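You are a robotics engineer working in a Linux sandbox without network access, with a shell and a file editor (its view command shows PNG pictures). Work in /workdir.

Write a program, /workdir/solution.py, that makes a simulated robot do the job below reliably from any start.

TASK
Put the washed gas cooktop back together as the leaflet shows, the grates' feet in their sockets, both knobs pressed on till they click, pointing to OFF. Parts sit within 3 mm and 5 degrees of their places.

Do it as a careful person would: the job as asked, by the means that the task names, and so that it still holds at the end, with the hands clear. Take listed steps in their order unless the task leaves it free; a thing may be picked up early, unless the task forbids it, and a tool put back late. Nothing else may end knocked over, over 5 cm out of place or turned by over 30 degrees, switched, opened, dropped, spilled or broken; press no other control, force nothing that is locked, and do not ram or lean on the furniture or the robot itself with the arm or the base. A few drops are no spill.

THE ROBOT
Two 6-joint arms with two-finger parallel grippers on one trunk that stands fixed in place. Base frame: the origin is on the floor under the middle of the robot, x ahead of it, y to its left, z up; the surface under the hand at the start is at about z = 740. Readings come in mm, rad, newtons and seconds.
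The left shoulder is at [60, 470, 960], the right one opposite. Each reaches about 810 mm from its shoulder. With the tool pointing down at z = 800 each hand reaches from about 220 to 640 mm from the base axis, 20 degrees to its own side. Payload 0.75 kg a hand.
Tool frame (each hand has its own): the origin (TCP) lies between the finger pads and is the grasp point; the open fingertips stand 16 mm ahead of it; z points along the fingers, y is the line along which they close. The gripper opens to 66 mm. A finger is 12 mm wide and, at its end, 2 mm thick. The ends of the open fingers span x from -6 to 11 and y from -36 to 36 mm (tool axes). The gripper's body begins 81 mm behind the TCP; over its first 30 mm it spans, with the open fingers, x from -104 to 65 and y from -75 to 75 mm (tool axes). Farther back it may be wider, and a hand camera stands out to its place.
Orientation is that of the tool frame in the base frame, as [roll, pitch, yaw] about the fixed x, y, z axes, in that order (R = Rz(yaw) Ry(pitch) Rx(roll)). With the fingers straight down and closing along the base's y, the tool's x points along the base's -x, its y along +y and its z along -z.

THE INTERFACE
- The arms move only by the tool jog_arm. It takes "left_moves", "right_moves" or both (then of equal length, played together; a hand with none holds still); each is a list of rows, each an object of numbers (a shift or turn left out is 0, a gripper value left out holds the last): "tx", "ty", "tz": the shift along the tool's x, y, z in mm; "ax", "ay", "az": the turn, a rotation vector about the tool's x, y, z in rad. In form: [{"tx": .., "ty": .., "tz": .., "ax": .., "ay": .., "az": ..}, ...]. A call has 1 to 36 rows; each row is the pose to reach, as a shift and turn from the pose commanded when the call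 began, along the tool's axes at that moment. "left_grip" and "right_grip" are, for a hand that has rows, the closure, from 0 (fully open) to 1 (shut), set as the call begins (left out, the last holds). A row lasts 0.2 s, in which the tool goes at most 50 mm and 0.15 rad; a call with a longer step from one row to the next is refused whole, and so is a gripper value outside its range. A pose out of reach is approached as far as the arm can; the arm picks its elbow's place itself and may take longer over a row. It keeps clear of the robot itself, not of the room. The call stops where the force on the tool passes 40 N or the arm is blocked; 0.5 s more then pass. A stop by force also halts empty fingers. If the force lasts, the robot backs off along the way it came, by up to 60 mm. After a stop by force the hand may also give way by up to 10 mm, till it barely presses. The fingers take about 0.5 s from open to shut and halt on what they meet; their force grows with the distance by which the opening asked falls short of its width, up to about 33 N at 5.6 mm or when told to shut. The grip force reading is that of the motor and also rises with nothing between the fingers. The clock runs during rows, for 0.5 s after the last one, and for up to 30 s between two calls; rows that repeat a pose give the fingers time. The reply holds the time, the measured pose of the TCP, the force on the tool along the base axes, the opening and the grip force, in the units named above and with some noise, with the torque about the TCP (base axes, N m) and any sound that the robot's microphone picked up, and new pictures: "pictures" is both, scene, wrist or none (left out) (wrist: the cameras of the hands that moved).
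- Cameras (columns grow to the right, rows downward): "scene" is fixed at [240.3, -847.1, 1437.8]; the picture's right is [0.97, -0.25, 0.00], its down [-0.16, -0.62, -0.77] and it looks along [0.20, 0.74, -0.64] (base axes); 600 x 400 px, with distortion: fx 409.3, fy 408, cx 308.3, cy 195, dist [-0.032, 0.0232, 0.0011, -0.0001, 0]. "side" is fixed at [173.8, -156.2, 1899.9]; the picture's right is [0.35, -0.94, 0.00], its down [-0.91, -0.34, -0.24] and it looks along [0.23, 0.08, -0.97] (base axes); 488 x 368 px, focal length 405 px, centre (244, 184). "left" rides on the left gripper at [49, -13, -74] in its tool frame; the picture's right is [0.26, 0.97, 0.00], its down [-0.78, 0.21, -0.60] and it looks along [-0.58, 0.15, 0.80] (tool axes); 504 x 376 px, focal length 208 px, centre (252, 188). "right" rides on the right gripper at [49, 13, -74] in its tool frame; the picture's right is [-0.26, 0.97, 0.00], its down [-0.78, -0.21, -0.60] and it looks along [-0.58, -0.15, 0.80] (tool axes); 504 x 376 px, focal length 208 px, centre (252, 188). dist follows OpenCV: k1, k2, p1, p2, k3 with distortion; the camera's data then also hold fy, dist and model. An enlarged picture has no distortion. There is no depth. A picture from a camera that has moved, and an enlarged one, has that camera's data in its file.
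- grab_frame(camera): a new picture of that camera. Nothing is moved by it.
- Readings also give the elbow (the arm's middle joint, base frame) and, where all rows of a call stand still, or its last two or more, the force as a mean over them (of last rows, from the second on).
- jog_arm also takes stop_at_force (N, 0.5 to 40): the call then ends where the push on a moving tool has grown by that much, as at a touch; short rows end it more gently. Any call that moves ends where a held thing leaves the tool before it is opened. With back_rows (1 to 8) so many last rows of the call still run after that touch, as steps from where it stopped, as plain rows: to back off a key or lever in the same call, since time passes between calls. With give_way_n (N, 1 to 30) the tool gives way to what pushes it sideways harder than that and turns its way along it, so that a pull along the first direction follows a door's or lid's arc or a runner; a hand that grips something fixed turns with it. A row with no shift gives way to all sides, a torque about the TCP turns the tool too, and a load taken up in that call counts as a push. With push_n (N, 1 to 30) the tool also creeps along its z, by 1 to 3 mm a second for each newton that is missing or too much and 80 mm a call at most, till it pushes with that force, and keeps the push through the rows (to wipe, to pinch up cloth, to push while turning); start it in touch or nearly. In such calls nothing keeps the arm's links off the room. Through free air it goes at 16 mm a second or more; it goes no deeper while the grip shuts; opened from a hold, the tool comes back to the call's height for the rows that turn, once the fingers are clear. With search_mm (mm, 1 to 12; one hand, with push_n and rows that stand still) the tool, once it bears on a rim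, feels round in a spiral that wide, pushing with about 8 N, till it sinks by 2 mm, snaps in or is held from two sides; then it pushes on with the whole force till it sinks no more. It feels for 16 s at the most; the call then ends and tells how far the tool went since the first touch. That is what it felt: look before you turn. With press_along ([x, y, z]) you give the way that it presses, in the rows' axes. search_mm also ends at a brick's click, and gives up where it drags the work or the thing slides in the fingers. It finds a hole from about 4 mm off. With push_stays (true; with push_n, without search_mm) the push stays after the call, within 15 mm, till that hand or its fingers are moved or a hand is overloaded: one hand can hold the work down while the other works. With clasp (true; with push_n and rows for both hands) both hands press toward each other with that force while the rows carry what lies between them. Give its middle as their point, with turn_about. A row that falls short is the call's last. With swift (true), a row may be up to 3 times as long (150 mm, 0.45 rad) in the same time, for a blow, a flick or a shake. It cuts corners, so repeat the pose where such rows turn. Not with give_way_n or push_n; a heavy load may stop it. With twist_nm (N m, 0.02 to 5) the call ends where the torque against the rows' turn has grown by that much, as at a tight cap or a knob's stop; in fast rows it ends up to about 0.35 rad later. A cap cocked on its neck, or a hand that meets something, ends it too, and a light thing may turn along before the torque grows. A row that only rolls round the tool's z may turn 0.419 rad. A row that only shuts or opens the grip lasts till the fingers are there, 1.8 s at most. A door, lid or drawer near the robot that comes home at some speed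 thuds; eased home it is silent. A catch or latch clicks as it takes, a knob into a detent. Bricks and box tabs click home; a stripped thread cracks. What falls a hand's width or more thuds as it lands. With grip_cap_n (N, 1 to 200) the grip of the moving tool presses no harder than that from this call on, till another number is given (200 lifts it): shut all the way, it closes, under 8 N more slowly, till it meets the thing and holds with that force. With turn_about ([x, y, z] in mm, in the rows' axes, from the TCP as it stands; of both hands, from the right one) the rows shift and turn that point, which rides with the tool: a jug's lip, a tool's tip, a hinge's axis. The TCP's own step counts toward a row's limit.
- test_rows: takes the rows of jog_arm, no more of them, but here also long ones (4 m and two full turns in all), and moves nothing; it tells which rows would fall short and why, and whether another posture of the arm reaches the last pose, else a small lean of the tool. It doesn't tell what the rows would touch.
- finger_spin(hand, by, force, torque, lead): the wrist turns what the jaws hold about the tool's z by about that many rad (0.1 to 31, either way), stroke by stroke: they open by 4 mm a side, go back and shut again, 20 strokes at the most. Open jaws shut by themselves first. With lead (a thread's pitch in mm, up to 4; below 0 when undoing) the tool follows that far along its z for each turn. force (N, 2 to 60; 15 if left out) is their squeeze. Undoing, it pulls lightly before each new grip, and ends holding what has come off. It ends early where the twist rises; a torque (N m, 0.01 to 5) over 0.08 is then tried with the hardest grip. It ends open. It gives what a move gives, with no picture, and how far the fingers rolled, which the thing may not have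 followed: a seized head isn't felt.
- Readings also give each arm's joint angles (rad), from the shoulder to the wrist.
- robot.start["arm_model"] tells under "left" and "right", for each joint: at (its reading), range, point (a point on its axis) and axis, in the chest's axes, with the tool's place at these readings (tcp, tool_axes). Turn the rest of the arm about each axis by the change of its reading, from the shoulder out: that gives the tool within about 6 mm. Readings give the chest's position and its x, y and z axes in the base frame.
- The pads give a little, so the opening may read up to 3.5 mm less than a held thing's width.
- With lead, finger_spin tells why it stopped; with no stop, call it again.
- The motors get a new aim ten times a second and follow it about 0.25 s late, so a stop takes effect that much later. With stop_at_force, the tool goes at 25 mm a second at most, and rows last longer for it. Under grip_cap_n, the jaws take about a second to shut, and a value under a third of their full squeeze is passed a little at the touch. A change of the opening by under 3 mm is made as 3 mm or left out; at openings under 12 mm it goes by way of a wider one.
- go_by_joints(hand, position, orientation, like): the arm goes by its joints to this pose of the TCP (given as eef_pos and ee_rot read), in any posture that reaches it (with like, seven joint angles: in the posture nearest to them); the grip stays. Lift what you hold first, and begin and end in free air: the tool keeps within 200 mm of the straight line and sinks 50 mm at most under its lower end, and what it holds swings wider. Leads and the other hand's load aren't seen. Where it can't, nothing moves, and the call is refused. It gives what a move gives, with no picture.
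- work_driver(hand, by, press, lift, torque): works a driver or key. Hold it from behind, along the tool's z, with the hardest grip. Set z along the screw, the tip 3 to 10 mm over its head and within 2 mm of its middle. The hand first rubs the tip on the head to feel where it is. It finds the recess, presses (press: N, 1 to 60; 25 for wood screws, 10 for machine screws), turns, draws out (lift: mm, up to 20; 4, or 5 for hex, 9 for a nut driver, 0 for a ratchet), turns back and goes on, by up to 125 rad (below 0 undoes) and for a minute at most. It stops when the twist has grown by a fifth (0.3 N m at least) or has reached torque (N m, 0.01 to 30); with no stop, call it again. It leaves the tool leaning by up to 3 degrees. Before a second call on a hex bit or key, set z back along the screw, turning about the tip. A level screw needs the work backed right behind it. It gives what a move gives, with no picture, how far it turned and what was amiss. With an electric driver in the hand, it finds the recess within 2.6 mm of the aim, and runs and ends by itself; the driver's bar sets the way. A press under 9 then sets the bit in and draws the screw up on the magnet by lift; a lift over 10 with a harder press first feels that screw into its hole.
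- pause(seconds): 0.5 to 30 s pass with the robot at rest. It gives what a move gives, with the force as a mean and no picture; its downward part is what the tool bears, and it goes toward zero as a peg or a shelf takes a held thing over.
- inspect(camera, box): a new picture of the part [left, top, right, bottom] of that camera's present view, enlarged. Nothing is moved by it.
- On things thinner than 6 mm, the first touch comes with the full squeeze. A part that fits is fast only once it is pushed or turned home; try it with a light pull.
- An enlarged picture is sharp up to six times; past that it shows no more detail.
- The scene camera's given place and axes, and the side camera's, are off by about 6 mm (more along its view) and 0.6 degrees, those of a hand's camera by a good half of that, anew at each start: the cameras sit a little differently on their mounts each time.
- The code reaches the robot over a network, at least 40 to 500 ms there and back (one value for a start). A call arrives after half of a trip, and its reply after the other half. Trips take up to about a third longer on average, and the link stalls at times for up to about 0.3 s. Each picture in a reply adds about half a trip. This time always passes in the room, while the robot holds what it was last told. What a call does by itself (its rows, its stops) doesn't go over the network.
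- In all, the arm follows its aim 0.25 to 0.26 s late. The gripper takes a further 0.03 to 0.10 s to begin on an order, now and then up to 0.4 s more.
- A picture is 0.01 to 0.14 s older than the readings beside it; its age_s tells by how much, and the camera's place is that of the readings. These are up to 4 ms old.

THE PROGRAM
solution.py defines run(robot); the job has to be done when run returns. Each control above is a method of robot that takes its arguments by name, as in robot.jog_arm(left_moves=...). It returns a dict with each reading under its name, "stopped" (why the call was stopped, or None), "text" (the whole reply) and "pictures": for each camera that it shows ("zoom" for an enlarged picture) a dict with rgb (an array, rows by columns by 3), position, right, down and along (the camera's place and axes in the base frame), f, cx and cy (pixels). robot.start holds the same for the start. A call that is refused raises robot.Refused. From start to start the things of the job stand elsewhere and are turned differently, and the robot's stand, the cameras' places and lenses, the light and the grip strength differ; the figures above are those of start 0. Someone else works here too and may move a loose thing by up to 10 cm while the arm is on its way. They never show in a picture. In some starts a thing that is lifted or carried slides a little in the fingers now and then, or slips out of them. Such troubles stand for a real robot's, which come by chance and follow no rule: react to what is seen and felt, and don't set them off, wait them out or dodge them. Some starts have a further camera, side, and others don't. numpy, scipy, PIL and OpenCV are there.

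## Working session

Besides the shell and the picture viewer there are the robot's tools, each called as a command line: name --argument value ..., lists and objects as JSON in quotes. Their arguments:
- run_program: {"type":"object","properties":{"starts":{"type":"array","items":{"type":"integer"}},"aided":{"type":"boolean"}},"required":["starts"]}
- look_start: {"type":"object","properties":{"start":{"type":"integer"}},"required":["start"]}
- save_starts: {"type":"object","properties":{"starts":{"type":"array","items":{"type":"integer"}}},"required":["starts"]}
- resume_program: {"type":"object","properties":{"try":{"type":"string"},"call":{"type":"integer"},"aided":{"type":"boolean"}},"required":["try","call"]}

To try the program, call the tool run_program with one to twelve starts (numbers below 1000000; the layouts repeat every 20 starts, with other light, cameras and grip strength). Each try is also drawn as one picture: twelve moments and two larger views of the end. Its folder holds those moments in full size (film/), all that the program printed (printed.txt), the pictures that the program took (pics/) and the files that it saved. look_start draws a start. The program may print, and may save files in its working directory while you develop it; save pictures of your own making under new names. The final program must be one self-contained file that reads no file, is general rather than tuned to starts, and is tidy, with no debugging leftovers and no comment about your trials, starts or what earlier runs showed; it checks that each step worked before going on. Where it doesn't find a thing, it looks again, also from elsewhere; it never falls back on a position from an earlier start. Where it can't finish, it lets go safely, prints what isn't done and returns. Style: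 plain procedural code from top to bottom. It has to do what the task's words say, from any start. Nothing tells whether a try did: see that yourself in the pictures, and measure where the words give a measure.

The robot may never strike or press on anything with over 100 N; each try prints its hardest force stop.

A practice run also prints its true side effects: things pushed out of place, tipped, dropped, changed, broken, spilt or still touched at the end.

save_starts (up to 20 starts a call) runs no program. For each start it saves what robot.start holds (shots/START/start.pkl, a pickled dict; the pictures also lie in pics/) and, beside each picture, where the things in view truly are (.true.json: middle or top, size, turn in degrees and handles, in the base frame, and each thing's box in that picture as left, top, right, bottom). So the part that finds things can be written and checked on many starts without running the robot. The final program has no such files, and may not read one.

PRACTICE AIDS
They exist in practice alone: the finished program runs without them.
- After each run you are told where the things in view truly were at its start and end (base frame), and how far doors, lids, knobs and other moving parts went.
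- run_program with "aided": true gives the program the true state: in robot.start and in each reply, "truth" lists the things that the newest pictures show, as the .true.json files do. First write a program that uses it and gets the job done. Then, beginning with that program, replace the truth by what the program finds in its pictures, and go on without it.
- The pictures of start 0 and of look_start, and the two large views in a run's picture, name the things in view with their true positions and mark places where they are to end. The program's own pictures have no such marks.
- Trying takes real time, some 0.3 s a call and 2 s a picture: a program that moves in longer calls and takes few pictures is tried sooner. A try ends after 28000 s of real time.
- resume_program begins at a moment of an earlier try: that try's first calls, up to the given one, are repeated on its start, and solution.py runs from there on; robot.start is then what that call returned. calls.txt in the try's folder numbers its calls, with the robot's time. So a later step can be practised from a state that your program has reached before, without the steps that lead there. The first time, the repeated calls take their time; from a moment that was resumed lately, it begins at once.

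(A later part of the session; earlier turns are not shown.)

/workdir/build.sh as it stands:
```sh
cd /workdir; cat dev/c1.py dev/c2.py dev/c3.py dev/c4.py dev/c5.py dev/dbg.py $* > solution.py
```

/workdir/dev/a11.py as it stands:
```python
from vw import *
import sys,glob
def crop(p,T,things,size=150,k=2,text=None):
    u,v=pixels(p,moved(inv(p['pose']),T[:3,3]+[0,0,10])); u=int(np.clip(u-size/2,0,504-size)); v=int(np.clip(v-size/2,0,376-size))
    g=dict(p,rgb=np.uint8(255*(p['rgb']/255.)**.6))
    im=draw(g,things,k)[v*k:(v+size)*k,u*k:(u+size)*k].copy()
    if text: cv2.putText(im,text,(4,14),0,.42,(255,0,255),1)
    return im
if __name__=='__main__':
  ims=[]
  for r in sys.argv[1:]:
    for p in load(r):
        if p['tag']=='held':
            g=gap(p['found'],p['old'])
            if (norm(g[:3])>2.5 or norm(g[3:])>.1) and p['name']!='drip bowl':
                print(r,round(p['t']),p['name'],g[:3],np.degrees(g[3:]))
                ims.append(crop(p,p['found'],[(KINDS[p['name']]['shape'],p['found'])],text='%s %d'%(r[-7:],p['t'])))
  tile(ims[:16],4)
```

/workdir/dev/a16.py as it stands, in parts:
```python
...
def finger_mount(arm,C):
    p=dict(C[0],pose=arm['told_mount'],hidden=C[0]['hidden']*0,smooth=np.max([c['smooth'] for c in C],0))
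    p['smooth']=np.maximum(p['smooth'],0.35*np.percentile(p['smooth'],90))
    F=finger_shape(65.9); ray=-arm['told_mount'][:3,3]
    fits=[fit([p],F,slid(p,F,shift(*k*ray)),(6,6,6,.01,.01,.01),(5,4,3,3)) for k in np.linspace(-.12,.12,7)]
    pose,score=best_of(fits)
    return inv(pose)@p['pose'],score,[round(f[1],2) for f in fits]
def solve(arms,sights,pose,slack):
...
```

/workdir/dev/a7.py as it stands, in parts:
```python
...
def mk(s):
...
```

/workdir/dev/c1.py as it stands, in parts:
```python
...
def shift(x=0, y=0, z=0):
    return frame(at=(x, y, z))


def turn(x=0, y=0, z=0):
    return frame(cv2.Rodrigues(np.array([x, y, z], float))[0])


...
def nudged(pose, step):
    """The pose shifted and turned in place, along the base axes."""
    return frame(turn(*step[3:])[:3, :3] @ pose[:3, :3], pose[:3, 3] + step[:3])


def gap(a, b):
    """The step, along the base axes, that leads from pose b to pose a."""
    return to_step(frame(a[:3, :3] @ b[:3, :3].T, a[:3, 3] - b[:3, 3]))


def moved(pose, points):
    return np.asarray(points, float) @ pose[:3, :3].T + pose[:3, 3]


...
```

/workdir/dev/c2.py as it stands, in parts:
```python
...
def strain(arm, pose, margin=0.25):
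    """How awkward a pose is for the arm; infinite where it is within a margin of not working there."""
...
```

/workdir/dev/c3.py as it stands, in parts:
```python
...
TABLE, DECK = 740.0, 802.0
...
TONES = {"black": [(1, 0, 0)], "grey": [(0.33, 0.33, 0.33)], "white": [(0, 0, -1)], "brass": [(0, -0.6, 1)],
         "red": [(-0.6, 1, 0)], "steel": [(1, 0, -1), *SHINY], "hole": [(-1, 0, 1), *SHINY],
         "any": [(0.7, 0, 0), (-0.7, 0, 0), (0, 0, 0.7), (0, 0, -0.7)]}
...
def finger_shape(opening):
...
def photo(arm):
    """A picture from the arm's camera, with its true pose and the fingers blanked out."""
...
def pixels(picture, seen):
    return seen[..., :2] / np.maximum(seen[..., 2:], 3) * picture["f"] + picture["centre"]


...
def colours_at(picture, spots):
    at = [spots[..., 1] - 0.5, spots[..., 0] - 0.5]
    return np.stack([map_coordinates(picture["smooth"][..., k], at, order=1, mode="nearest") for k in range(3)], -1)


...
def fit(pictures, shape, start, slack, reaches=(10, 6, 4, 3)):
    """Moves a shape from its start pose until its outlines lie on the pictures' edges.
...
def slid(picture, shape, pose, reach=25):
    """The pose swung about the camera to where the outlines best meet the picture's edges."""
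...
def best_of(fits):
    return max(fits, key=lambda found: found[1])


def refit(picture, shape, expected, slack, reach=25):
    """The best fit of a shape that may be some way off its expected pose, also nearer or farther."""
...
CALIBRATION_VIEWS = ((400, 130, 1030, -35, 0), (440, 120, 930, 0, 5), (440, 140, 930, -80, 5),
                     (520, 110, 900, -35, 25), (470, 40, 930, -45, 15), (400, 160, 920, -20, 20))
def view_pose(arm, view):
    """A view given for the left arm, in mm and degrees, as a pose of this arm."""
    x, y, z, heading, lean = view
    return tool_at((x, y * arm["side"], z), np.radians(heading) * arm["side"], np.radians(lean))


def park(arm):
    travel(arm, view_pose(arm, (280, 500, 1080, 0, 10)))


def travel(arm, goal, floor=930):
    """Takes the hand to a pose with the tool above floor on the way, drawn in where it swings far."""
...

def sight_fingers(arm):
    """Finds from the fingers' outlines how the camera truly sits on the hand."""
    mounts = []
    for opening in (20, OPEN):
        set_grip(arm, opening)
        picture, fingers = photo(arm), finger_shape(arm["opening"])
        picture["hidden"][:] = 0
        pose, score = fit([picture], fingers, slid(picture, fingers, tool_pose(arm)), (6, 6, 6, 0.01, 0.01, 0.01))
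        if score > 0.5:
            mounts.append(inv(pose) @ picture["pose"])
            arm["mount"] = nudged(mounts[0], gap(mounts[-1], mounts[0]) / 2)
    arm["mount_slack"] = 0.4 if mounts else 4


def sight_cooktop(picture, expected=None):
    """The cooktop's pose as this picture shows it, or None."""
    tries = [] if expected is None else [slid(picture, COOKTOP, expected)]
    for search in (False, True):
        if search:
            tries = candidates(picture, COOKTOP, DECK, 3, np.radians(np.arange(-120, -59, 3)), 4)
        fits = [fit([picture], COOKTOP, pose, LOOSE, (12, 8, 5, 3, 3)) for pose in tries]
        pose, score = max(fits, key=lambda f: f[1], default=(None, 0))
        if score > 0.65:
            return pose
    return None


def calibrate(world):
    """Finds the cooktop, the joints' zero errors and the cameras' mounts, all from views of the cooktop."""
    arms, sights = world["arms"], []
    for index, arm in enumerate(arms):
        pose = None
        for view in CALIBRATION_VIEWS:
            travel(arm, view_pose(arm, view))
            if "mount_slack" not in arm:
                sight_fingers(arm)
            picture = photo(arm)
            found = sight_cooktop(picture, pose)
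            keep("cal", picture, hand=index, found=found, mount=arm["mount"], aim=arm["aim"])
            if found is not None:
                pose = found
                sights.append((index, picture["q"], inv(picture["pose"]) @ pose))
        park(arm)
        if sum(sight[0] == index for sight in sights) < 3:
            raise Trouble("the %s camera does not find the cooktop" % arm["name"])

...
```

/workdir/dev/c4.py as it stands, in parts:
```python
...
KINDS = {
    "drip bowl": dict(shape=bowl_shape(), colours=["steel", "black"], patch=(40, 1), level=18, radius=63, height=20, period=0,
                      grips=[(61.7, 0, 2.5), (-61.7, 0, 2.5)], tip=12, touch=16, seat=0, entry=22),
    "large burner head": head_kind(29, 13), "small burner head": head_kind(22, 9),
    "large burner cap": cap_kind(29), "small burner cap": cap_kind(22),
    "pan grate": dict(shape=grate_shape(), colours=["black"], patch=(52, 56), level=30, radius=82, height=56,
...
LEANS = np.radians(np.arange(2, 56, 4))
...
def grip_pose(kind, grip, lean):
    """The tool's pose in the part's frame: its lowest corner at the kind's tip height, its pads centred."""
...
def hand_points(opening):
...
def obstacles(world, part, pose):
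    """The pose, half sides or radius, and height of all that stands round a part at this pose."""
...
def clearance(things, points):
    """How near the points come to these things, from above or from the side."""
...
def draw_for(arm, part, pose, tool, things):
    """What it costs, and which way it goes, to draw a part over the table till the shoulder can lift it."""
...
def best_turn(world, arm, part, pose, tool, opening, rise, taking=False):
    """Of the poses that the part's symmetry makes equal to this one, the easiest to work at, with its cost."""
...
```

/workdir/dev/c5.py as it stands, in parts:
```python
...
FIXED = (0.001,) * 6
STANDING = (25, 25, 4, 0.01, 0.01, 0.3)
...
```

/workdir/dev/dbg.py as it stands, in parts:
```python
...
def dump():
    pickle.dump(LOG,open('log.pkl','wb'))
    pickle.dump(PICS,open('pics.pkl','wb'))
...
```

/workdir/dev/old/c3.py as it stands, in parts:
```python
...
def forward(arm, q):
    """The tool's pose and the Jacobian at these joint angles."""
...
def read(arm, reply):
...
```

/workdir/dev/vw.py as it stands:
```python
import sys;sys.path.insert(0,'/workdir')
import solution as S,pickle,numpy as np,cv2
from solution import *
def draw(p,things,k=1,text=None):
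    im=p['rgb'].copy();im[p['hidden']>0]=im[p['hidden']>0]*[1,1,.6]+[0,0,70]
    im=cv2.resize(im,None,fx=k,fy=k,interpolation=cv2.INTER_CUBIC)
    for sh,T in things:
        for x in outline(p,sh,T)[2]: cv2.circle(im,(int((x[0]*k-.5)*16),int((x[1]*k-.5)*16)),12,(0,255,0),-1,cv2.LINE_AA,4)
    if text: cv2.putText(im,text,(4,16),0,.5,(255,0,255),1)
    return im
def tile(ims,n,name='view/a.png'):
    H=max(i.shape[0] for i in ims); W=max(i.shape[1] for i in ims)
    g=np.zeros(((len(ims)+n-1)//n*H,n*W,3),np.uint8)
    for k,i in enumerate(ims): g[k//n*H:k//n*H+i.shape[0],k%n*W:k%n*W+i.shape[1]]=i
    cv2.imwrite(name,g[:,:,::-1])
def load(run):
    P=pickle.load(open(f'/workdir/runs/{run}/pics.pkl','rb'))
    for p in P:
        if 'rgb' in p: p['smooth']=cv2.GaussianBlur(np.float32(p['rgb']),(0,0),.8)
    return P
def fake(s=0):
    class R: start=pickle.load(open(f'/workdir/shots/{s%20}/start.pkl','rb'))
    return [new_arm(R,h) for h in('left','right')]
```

```bash
cd /workdir && python3 - <<'EOF'
s=open('dev/c3.py').read()
a=s.index('def sight_fingers'); b=s.index('def sight_cooktop')
s=s[:a]+'''def sight_fingers(arm, pictures):
    """Finds how the camera truly sits on the hand, from the dark fingers before the brightest of these views."""
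    brightest = np.max([picture["smooth"] for picture in pictures], axis=0)
    picture = dict(pictures[0], pose=arm["told_mount"], hidden=np.zeros_like(pictures[0]["hidden"]),
                   smooth=np.maximum(brightest, 0.35 * np.percentile(brightest, 90)))
    fingers, slack = finger_shape(arm["opening"]), (6, 6, 6, 0.01, 0.01, 0.01)
    starts = [slid(picture, fingers, shift(*share * arm["told_mount"][:3, 3])) for share in np.linspace(-0.12, 0.12, 7)]
    pose, score = best_of(fit([picture], fingers, start, slack, (5, 4, 3, 3)) for start in starts)
    arm["mount"], arm["mount_slack"] = (inv(pose) @ arm["told_mount"], 0.4) if score > 0.8 else (arm["told_mount"], 4)


'''+s[b:]
s=s.replace('''        pose = None
        for view in CALIBRATION_VIEWS:
            travel(arm, view_pose(arm, view))
            if "mount_slack" not in arm:
                sight_fingers(arm)
            picture = photo(arm)
''','''        pose, pictures = None, []
        for view in CALIBRATION_VIEWS:
            travel(arm, view_pose(arm, view))
            picture = photo(arm)
            pictures.append(picture)
''').replace('''        park(arm)
        if sum(sight''','''        sight_fingers(arm, pictures)
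        park(arm)
        if sum(sight''')
open('dev/c3.py','w').write(s)
EOF
sh build.sh
cat > dev/rc.py <<'EOF'
from a16 import *
import functools
def reload(run):
    """pictures with poses by the new calibration; truth in the calibrated frame"""
    P=load(run); s=int(run.split('start')[1]); arms=fake(s)
    f=f'runs/{run}/cal2.pkl'
    C=[p for p in P if p['tag']=='cal' and p['found'] is not None]
    if os.path.exists(f): cal,top=pickle.load(open(f,'rb'))
    else:
        sights=[(p['hand'],p['q'],inv(p['pose'])@p['found']) for p in C]
        for h in (0,1): arms[h]['mount']=finger_mount(arms[h],[p for p in C if p['hand']==h])[0]
        x,r=solve(arms,sights,C[-1]['found'],.4)
        cal=[(x[12*h:12*h+6],nudged(arms[h]['mount'],x[12*h+6:12*h+12])) for h in(0,1)];top=shift(x[24],x[25],DECK)@turn(z=x[26])
        pickle.dump((cal,top),open(f,'wb'))
    for a,(o,m) in zip(arms,cal): a['offset'],a['mount']=o,m
    for p in P:
        if 'q' in p:
            c=[forward(a,p['q']+a['offset'])[0]@a['mount'] for a in arms]
            h=int(np.argmin([norm(x[:3,3]-p['pose'][:3,3]) for x in c])); d=c[h]@inv(p['pose']); p['pose']=c[h]; p['arm']=arms[h]
            for k in('found','old','tool'):
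                if p.get(k) is not None: p[k]=d@p[k]
    T=[p for p in P if p['tag']=='truth'][0]['truth']
    return P,arms,top,T
EOF
cat > dev/a17.py <<'EOF'
from rc import *
from a11 import crop
ims=[];sh=KINDS['drip bowl']['shape']
for run in ['019_start38','019_start22','019_start10','018_start19','018_start9','017_start1','018_start0','018_start5','018_start2']:
    P,arms,top,T=reload(run)
    L=[p for p in P if p['tag']=='look' and p['name']=='drip bowl' and p['found'][2,3]<770]
    for p in L[:2]+L[3:4]:
        g=dict(p,rgb=np.uint8(255*(p['rgb']/255.)**.8),hidden=p['hidden']*0)
        ims.append(draw(g,[],1,run)[:300,60:460])
tile(ims[:20],4)
EOF
python3 dev/a17.py
```

```text
(no output)
```

View /workdir/view/a.png

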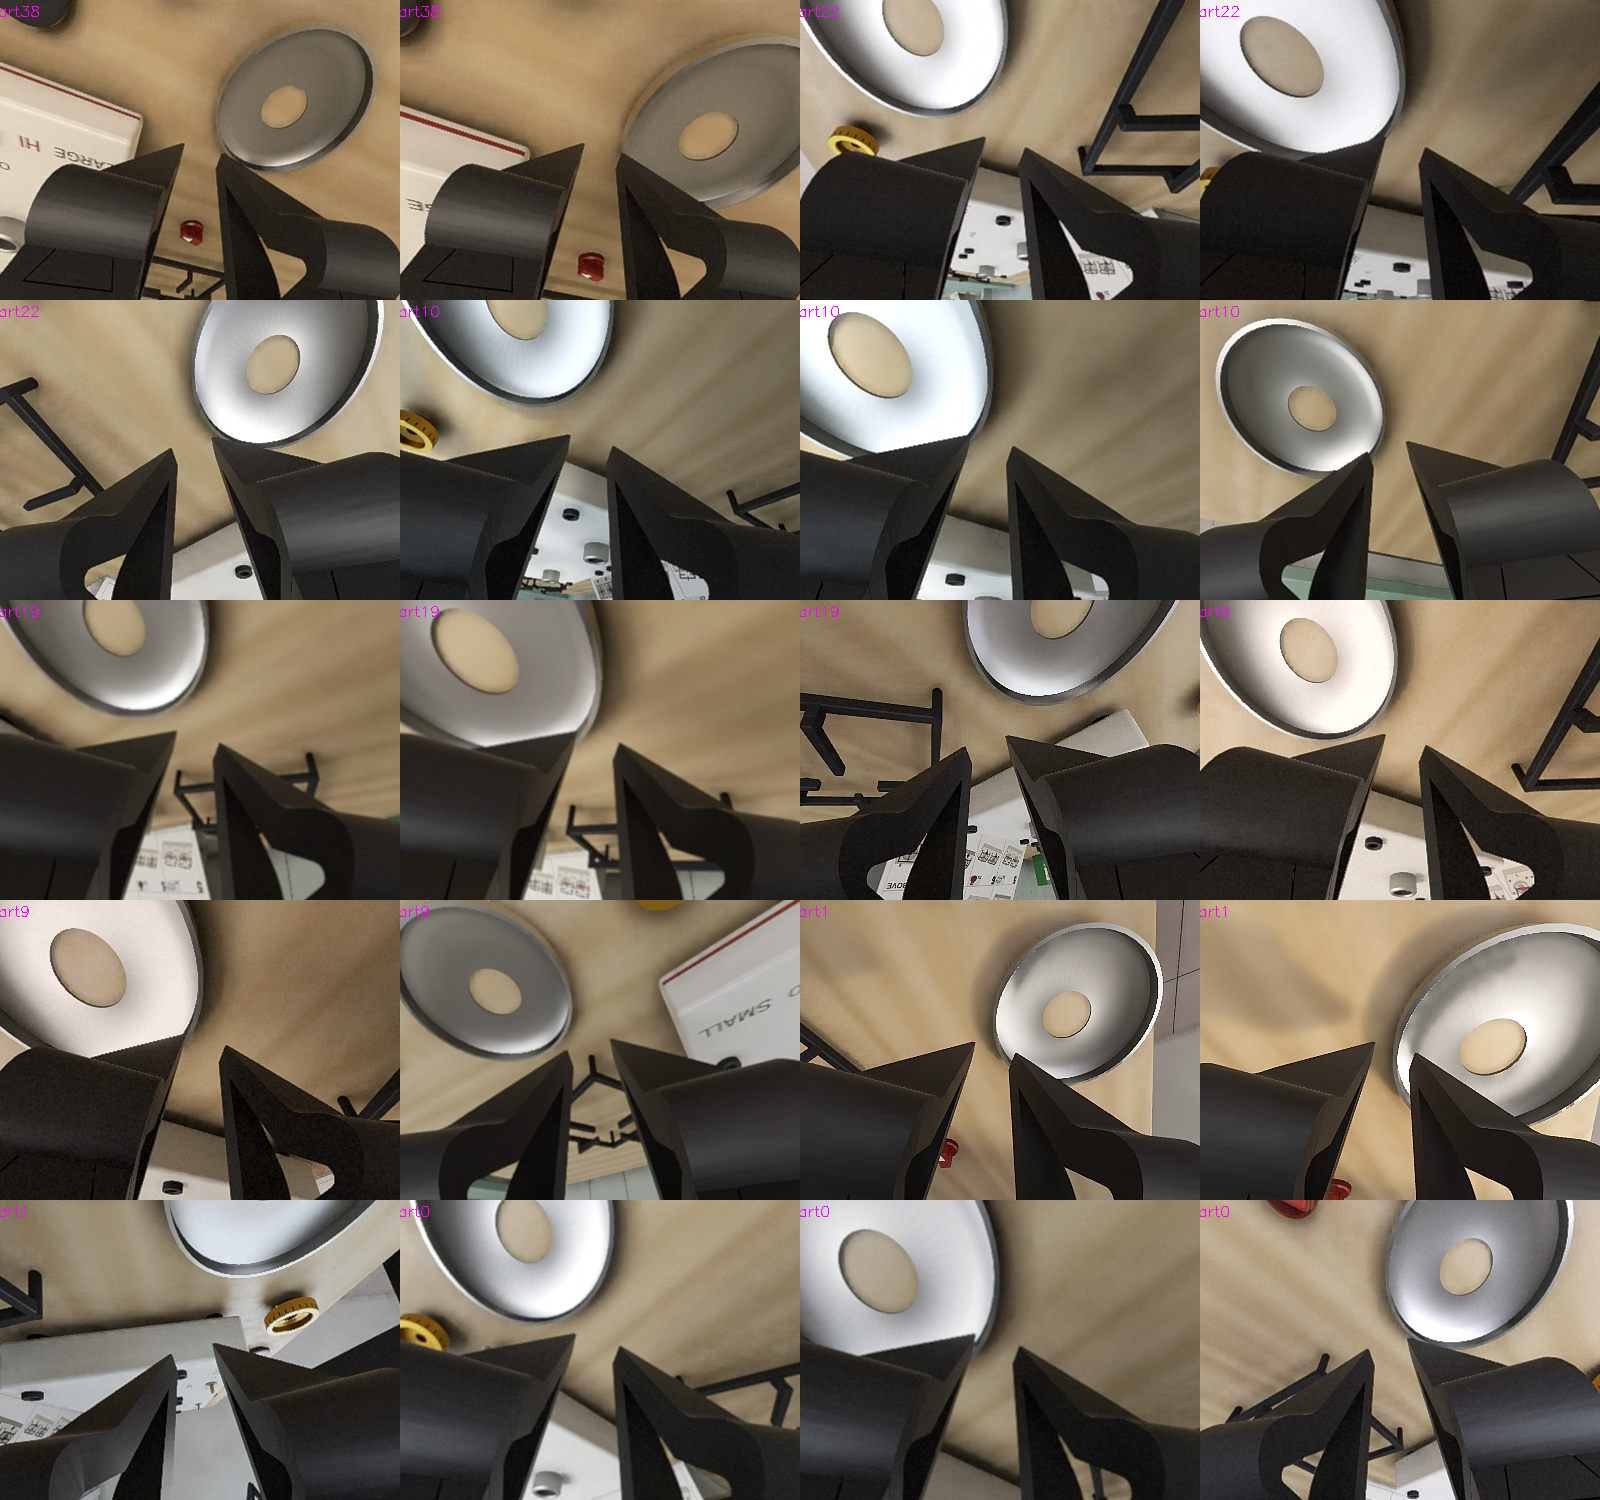

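```bash
cd /workdir && cat >> dev/rc.py <<'EOF'
RUNS=['019_start38','019_start22','019_start10','018_start19','018_start9','017_start1','018_start0','018_start5','018_start2']
def balance(P):
    W={}
    for h in(0,1):
        c=[]
        for p in P:
            if p['tag']=='cal' and p['hand']==h and p['found'] is not None:
                s=pixels(p,moved(inv(p['pose'])@p['found'],[(u,v,0) for u in range(-150,151,30) for v in(-70,-10,70)]))
                s=s[(s>0).all(1)&(s<(504,376)).all(1)]; s=s[p['hidden'][s[:,1].astype(int),s[:,0].astype(int)]==0]
                c.append(colours_at(p,s))
        w=np.median(np.vstack(c),0); W[h]=w
    for p in P:
        if 'arm' in p:
            w=W[0 if p['arm']['name']=='left' else 1]; p['smooth']=np.float32(p['smooth']*(w.mean()/w))
    return W
EOF
cat > dev/a18.py <<'EOF'
from rc import *
np.set_printoptions(precision=1)
for run in RUNS:
    P,arms,top,T=reload(run); W=balance(P); print(run,W)
    for p in P:
        if p['tag']=='look' and p['name']=='drip bowl' and p['found'][2,3]<770:
            B=[t for t in T if t['name']=='drip bowl']; c=min(B,key=lambda t:norm(np.array(t['centre'][:2])-p['found'][:2,3]))['centre']
            ex=shift(*c[:2],TABLE); o=[]
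            if norm(ex[:2,3]-p['found'][:2,3])>25: continue
            sh=KINDS['drip bowl']['shape']
            TONES['c']=[(1,0,-1)];TONES['h']=[(-1,0,1)]
            sh2=[dict(sh[0],tone='c'),dict(sh[2],tone='h')]
            for f in(sh,sh2):
                q,s=refit(p,f,ex,STANDING,25); o+=[round(float(s),2),gap(q,ex)[:3],round(float(fit([p],sh,q,FIXED,(3,))[1]),2),'|']
            print('  ',round(p['t']),*o)
EOF
python3 dev/a18.py
```

```text
019_start38 {0: array([190.8, 176.5, 155.7], dtype=float32), 1: array([181. , 180.1, 165.1], dtype=float32)}
   346 0.82 [-1.6  4.9 -1.1] 0.8 | 1.0 [-1.6  4.5 -0.4] 0.79 |
   349 0.9 [-2.   4.5 -1.1] 0.89 | 1.0 [-2.   3.9 -0.5] 0.88 |
019_start22 {0: array([194.7, 193.3, 191.5], dtype=float32), 1: array([191.7, 190.9, 184. ], dtype=float32)}
   132 0.98 [-0.1  1.1  0. ] 0.97 | 0.77 [0.  2.3 1.1] 0.84 |
   134 0.99 [ 0.1  1.3 -0. ] 0.98 | 0.79 [ 0.   1.  -0.2] 0.98 |
   143 0.98 [0.2 1.  0.2] 0.98 | 0.93 [ 0.2  0.8 -0.3] 0.99 |
   228 0.97 [ 2.1  0.4 -1.3] 0.96 | 0.98 [ 2.4 -0.1  0.3] 0.93 |
   230 0.99 [ 1.9  1.  -0.7] 0.98 | 0.99 [ 1.8  1.3 -1.5] 0.96 |
   239 0.97 [ 1.7  1.2 -1.1] 0.95 | 1.0 [ 1.7  1.2 -1.5] 0.96 |
019_start10 {0: array([189.1, 196.4, 197.6], dtype=float32), 1: array([209.4, 200.8, 185. ], dtype=float32)}
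   152 0.96 [ 4.1 -1.9 -2. ] 0.97 | 0.92 [4.1 0.3 0.7] 0.76 |
   155 0.98 [ 3.6 -1.6 -1. ] 0.98 | 0.67 [ 3.2 -3.1 -4. ] 0.39 |
   168 0.97 [ 3.3 -1.8 -1.2] 0.96 | 0.82 [ 3.4 -2.3 -1.7] 0.87 |
   256 0.91 [-2.8 -0.1  0.6] 0.86 | 1.0 [-2.5  0.3  1.6] 0.88 |
   258 0.97 [-2.8 -0.   1.3] 0.97 | 1.0 [-2.7  0.2  1.8] 0.95 |
   268 0.99 [-3.  -0.2  1.6] 0.99 | 1.0 [-2.9 -0.1  1.8] 0.99 |
018_start19 {0: array([198.8, 196.6, 189.2], dtype=float32), 1: array([176.6, 175.7, 171.2], dtype=float32)}
   137 0.77 [-3.9  0.3  0.3] 0.78 | 0.81 [-3.4  0.6  1.2] 0.48 |
   139 0.88 [-2.6 -0.4  0.4] 0.88 | 0.74 [-2.4 -1.2 -1. ] 0.69 |
   149 0.99 [-2.5 -0.7  0.8] 0.99 | 0.83 [-2.5 -0.8  0.2] 0.8 |
   233 0.92 [-0.4  0.6 -0.6] 0.89 | 1.0 [-0.6 -0.2  0.2] 0.83 |
   234 0.94 [-0.9 -0.2 -0.1] 0.9 | 0.97 [-0.9 -0.2 -0.3] 0.89 |
   244 0.99 [-1.  -0.1 -0.1] 0.99 | 0.99 [-1.  -0.1 -0.2] 0.98 |
018_start9 {0: array([213.9, 201.5, 189.5], dtype=float32), 1: array([178.5, 177.9, 174.7], dtype=float32)}
   148 0.98 [-4.1  2.5  0.5] 0.94 | 1.0 [-4.1  2.6  0.8] 0.97 |
   150 0.98 [-4.   2.6  0.4] 0.98 | 0.93 [-4.   2.6  0.4] 0.98 |
   160 0.98 [-3.8  2.7  0.7] 0.98 | 0.89 [-3.8  2.8  0.7] 0.98 |
   242 0.86 [ 1.4  3.3 -0.1] 0.85 | 1.0 [1.4 3.5 0.2] 0.8 |
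   266 0.77 [1.5 3.2 0.1] 0.76 | 1.0 [1.5 3.4 0.4] 0.76 |
   268 0.78 [ 1.1  2.8 -0.2] 0.74 | 0.99 [1.1 3.2 0. ] 0.73 |
   279 0.91 [ 1.1  2.9 -0. ] 0.91 | 0.97 [ 1.   3.4 -0. ] 0.83 |
017_start1 {0: array([191.2, 186.6, 180.7], dtype=float32), 1: array([170.9, 175.4, 178.3], dtype=float32)}
   123 0.93 [-1.9  3.3 -0.6] 0.92 | 1.0 [-1.8  3.1 -0.1] 0.9 |
   125 0.98 [-1.5  3.1 -0.6] 0.98 | 1.0 [-1.5  3.  -0.5] 0.98 |
   134 0.98 [-1.6  3.  -0.6] 0.98 | 1.0 [-1.5  2.9 -0.5] 0.98 |
   212 0.86 [ 1.  -0.1  0.4] 0.93 | 1.0 [1.  0.3 0.6] 0.94 |
   213 0.88 [ 0.5  1.3 -0.1] 0.87 | 0.89 [ 0.7  1.4 -0.1] 0.88 |
   222 0.93 [0.7 1.8 0.1] 0.93 | 0.87 [ 0.7  1.9 -0. ] 0.92 |
018_start0 {0: array([189.4, 191.9, 190. ], dtype=float32), 1: array([196. , 195.9, 199.9], dtype=float32)}
   209 0.94 [-0.6  4.  -0.4] 0.94 | 0.84 [-0.7  4.7  1.1] 0.73 |
   211 0.97 [-0.6  3.7 -0.3] 0.95 | 0.6 [-0.8  2.4 -3.9] 0.33 |
   221 0.98 [-0.8  3.3 -0.6] 0.98 | 0.66 [-0.9  2.4 -2.6] 0.3 |
   296 0.89 [4.2 3.4 0.2] 0.86 | 0.98 [4.4 3.3 0.4] 0.86 |
   298 0.97 [4.2 3.4 0.9] 0.97 | 1.0 [ 4.3  3.6 -0. ] 0.9 |
   308 0.96 [4.1 3.3 0.3] 0.94 | 0.92 [ 4.2  3.2 -0. ] 0.93 |
018_start5 {0: array([184.9, 189.3, 185.1], dtype=float32), 1: array([215.3, 210.7, 204.7], dtype=float32)}
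   171 0.71 [ 4.4 -4.3 -3.7] 0.68 | 1.0 [ 6.9 -1.5 -0.6] 0.98 |
   173 0.92 [ 6.8 -3.2 -1.7] 0.92 | 0.99 [ 7.2 -2.  -1.1] 0.63 |
   184 1.0 [ 6.6 -3.2 -1.5] 1.0 | 1.0 [ 6.6 -3.4 -1.8] 1.0 |
   267 0.78 [ 3.3 -4.3 -1.6] 0.78 | 1.0 [ 3.4 -4.4 -1.4] 0.75 |
   270 0.89 [ 3.3 -4.3 -0.7] 0.88 | 0.99 [ 3.5 -4.  -1.9] 0.71 |
   281 0.93 [ 3.2 -3.5 -1.4] 0.91 | 1.0 [ 3.3 -3.5 -2. ] 0.71 |
018_start2 {0: array([210.5, 214.5, 218. ], dtype=float32), 1: array([190.4, 181.7, 179. ], dtype=float32)}
   139 0.93 [ 1.2  0.5 -0.3] 0.9 | 0.78 [1.  2.3 1.8] 0.69 |
   142 0.97 [ 1.1  0.4 -0.4] 0.95 | 0.61 [ 1.1 -0.1 -0.4] 0.8 |
   151 0.98 [ 1.   0.3 -0.6] 0.98 | 0.68 [ 0.5 -1.3 -2.7] 0.25 |
   240 0.97 [ 1.  -1.  -0.9] 0.96 | 1.0 [ 1.  -0.8 -1.3] 0.96 |
   242 0.98 [ 0.7 -0.4 -1. ] 0.96 | 1.0 [ 0.7 -0.1 -1.9] 0.95 |
   252 0.96 [ 0.6  0.2 -1.6] 0.96 | 1.0 [ 0.7  0.3 -1.8] 0.94 |
   287 0.87 [ 2.5 -4.7 -1.3] 0.88 | 1.0 [ 2.6 -4.6 -0.4] 0.84 |
   289 0.94 [ 2.6 -4.4 -1. ] 0.92 | 1.0 [ 2.5 -4.  -0.7] 0.91 |
   299 0.99 [ 2.5 -3.9 -1.1] 0.99 | 1.0 [ 2.4 -3.6 -1. ] 0.97 |
```

```bash
cd /workdir && grep -v -e rgb runs/019_start10/trace.txt | grep -e "grate" -e TROUBLE -e "^drip" -e "^large" -e "^small" -e "^burner" | head -40; python3 dev/a7.py
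```

```text
    seen pan grate 740.0 1.0 1.0 [752.8 282.8 737.3] 87.72
    seen pan grate 740.0 1.0 0.82 [749.9 286.3 737.3] 87.4
    seen pan grate 740.0 1.0 0.9 [752.  286.4 737.6] 87.57
    seen pan grate 740.0 1.0 0.89 [751.7 286.4 737.5] 87.59
    seen pan grate 740.0 1.0 0.41 [749.  288.9 735.9] 87.69
    seen pan grate 740.0 1.0 1.0 [ 654.3 -469.4  738.4] 34.31
    seen pan grate 740.0 1.0 1.0 [ 655.4 -469.8  737.1] 34.2
drip bowl left left 1.92 18.0 (61.7, 0, 2.5) True t 140.5
drip bowl right right 0.4 6.0 (61.7, 0, 2.5) True t 241.7
large burner head left right 10.66 2.0 (0, 0, 58) False t 338.3
TROUBLE the large burner head has slipped out of the fingers 374.3
large burner head left right 10.76 2.0 (0, 0, 58) False t 382.2
TROUBLE the large burner head has slipped out of the fingers 417.0
large burner head left right 10.75 2.0 (0, 0, 58) False t 425.0
large burner head left left 2.32 30.0 (0, 0, 58) True t 485.1
small burner head right right 0.5 18.0 (0, 0, 44) True t 573.6
large burner cap left right 10.6 2.0 (0, 0, 58) False t 671.0
TROUBLE the large burner cap has slipped out of the fingers 711.8
large burner cap left right 10.61 2.0 (0, 0, 58) False t 720.3
large burner cap left left 2.22 30.0 (0, 0, 58) True t 788.7
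small burner cap right right 0.59 14.0 (0, 0, 44) True t 870.8
TROUBLE no hand can take the pan grate to its place 1057.0
TROUBLE no hand can take the pan grate to its place 1065.6
TROUBLE no hand can take the pan grate to its place 1073.5
TROUBLE no hand can take the pan grate to its place 1081.6
TROUBLE no hand can take the pan grate to its place 1090.1
TROUBLE no hand can take the pan grate to its place 1099.1
TROUBLE no hand can take the pan grate to its place 1111.1
TROUBLE no hand can take the pan grate to its place 1118.7
 0 [500.  -2.] l    0/ 6 r    0/ 6 l    2/30 r    7/46 l    0/14 r    1/14 (d46) l    1/14 (d7) r    0/10 l    4/ 2 r    3/ 2 1
 1 [542. 149.] l    0/ 2 r    8/42 l    0/14 l    7/26 l    0/ 6 l    4/26 (d10) l    0/10 (d82) r   15/50 l    4/ 2 R   10/ 2[322 -11 740] 4
 2 [529. -59.] l    3/22 r    0/ 2 l    8/46 r    2/26 l    3/26 r    0/10 (d0) l    2/26 (d0) r    0/10 l    6/ 2 r    0/ 2 1
 3 [551.  23.] l    1/10 r    1/18 l    5/42 L   11/ 6[371   6 740] l    1/22 r    2/26 (d9) l    1/18 (d23) r    2/22 l    4/ 2 r    1/ 2 2
 4 [521.  70.] l    0/ 2 r    3/18 l    1/22 L   11/ 2[321  54 740] l    1/10 r    3/26 (d0) l    0/10 (d9) r    2/26 l    0/ 6 r    2/ 2 2
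 5 [ 574. -101.] l    8/38 r    1/ 6 r   12/42 r    0/18 l    8/42 r    1/14 (d0) l    9/38 (d44) r    1/14 L   15/14[334  39 740] r    0/ 6 7
 6 [535. 150.] l    0/ 6 r    8/38 R   10/14[440 -10 802] l    6/26 l    0/ 6 l    3/26 (d57) l    2/22 (d19) r   10/46 l    2/ 2 r    9/30 4
 7 [563. -50.] l    3/22 r    1/14 R   11/ 2[ 332 -139  740] r    2/26 l    3/30 r    2/22 (d0) l    3/22 (d44) r    1/22 l    3/10 r    2/ 2 2
 8 [495.  16.] l    0/ 2 r    1/ 6 l    1/22 L    9/ 2[297 -34 740] l    0/10 r    2/14 (d0) l    0/10 (d47) r    1/22 l    1/ 2 r    6/ 2 2
 9 [557.  17.] l    1/10 r    2/18 R    9/ 6[ 361 -110  740] L   12/ 6[376  30 740] l    2/22 r    2/26 (d0) l    1/18 (d0) r    2/22 l    6/ 2 r    1/ 2 3
10 [535. -48.] l    2/18 r    0/ 6 R   11/ 2[ 339 -138  740] r    0/18 R   10/ 2[ 339 -138  740] r    1/14 (d103) l    8/38 (d19) r    0/14 l    5/ 2 R   14/18[ 431 -353  740] 4
11 [525.  -6.] l    2/14 r    0/ 6 l    8/46 r    6/42 l    2/22 r    0/14 (d0) l    1/22 (d14) r    0/14 l    2/ 2 r    4/ 2 1
12 [502.   1.] l    0/ 2 r    1/ 6 l    4/38 L   12/ 2[405  31 802] l    1/14 r    0/18 (d0) l    0/10 (d0) r    0/14 l    2/ 2 r    5/ 2 2
13 [520. -60.] l    2/14 r    0/ 6 R   10/ 2[337 -39 740] L    9/ 2[293  -4 740] l    2/22 r    1/14 (d0) l    1/18 (d0) r    0/10 l    3/ 2 r    8/ 2 3
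14 [574.  24.] l    2/18 r    3/22 l    3/34 L   11/ 6[395  51 740] l    2/22 r    4/30 (d0) l    1/22 (d23) r    2/26 l    1/ 2 r    2/ 6 2
15 [512.  -5.] l    0/ 6 r    0/10 l    2/30 r    4/38 l    1/14 r    1/18 (d12) l    0/14 (d0) r    0/14 l    4/ 2 r    4/ 2 1
16 [511.   1.] l    1/ 6 r    0/ 6 l    2/30 r    2/30 l    1/18 r    1/14 (d26) l    0/14 (d0) r    0/10 l    5/ 2 r    3/ 2 1
17 [507.  37.] l    0/ 2 r    1/10 l    0/18 r    3/34 l    0/10 r    1/22 (d0) l    0/ 6 (d0) r    1/18 l    1/ 2 r    1/ 2 0
18 [543.  35.] l    1/ 6 r    2/18 l    1/18 L   10/ 2[323  75 740] l    1/18 r    2/26 (d129) l   13/26 (d13) r    1/22 l    2/10 r    1/ 6 4
19 [589.  12.] l    2/22 r    3/26 l    3/34 L   13/14[408 -25 740] l    3/26 r    3/30 (d100) l    8/38 (d55) r    4/30 l    5/ 2 r    4/ 6 5
```

```bash
cd /workdir && cat > dev/a19.py <<'EOF'
from a7 import *
np.set_printoptions(precision=1,suppress=True,linewidth=200)
w=mk(10)
for p in w['parts'][:6]: p['pose']=w['cooktop']@p['place']
p=w['parts'][6];print(p['pose'][:3,3],[q['pose'][:3,3] for q in w['parts'][7:]])
for d in((0,0),(4,-3),(8,-6)):
  pose=shift(*d)@p['pose']; arm=w['arms'][0];kind=KINDS['pan grate']
  for lean in LEANS[5:]:
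    o=[]
    for g in kind['grips']:
        tool=grip_pose(kind,g,lean)
        for k in range(4):
            t=pose@turn(z=k*np.pi/2); s=strain(arm,t@tool)
            if s<np.inf:
                e,dr=draw_for(arm,p,t,tool,obstacles(w,p,pose)); o.append((g[0],k,round(s,1),round(e,1),dr[:2,3],round(strain(arm,shift(z=25)@dr@t@tool),1),round(clearance(obstacles(w,p,pose),moved(t@tool,hand_points(66))))))
    print(d,round(np.degrees(lean)),o, round(best_turn(w,arm,p,w['cooktop']@p['place'],tool,66,22)[0],1))
EOF
python3 dev/a19.py | sed 's/np.float64//g;s/array//g'; grep -B12 -m1 "no hand" runs/019_start10/trace.txt
```

```text
[749. 288. 740.] [([ 656., -467.,  740.]), ([326., 409., 740.]), ([ 606., -299.,  740.])]
(0, 0) 22 [] 0.7
(0, 0) 26 [] 0.4
(0, 0) 30 [] 0.3
(0, 0) 34 [] 0.3
(0, 0) 38 [(52.5, 0, (1.1), (2.9), ([-99.2,  26.2]), (1.6), 103)] 0.5
(0, 0) 42 [(52.5, 0, (0.9), (2.5), ([-92.4,  24.4]), inf, 103)] 0.8
(0, 0) 46 [(52.5, 0, (1.3), (2.2), ([-86.1,  22.7]), inf, 104)] 1.2
(0, 0) 50 [(52.5, 0, (2.2), (1.9), ([-80.2,  21.2]), inf, 105)] 1.7
(0, 0) 54 [] 2.4
(4, -3) 22 [] 0.7
(4, -3) 26 [] 0.4
(4, -3) 30 [] 0.3
(4, -3) 34 [] 0.3
(4, -3) 38 [] 0.5
(4, -3) 42 [(52.5, 0, (1.0), (2.8), ([-96.7,  25.8]), inf, 100)] 0.8
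(4, -3) 46 [(52.5, 0, (1.3), (2.4), ([-90.4,  24.1]), inf, 101)] 1.2
(4, -3) 50 [(52.5, 0, (2.1), (2.1), ([-84.5,  22.6]), inf, 101)] 1.7
(4, -3) 54 [] 2.4
(8, -6) 22 [] 0.7
(8, -6) 26 [] 0.4
(8, -6) 30 [] 0.3
(8, -6) 34 [] 0.3
(8, -6) 38 [] 0.5
(8, -6) 42 [(52.5, 0, (1.2), (3.0), ([-101.1,   27.3]), inf, 97)] 0.8
(8, -6) 46 [(52.5, 0, (1.3), (2.7), ([-94.8,  25.6]), inf, 98)] 1.2
(8, -6) 50 [(52.5, 0, (1.9), (2.4), ([-88.9,  24. ]), inf, 98)] 1.7
(8, -6) 54 [] 2.4
  at [-1.4  0.2 23.1] [0.1 1.2 0.1] [-1.7 -1.2 -4.2]
    held 0.74 0.66 42.2
    top 0.95 0.98 92 [ 0.2  0.5 -0.1] [ 0.1  0.2 -0. ]
  at [-5.3  0.9 39.6] [0.2 2.6 0.2] [ 3.1  1.7 -3.5]
    held 0.48 0.61 42.2
    top 0.96 1.0 49 [ 0.2 -0.5 -0.2] [ 0.1 -0.2 -0.2]
  at [0.7 0.6 9.9] [0.1 0.5 0.1] [5.  2.4 1.2]
    held 0.8 0.96 42.2
    top 0.97 1.0 45 [ 0.1 -0.2 -0.1] [ 0.2 -0.2 -0.2]
  at [1.4 0.9 2.7] [-0.  -0.3  0.2] [ 1.4  0.9 10.1]
    top 0.99 0.99 80 [-0.4  0.4 -0.2] [-0.1 -0.  -0.1]
  placed 0.96 [1.3 0.2 0.4] [-0.2 -0.3  0. ]
TROUBLE no hand can take the pan grate to its place 1057.0
```

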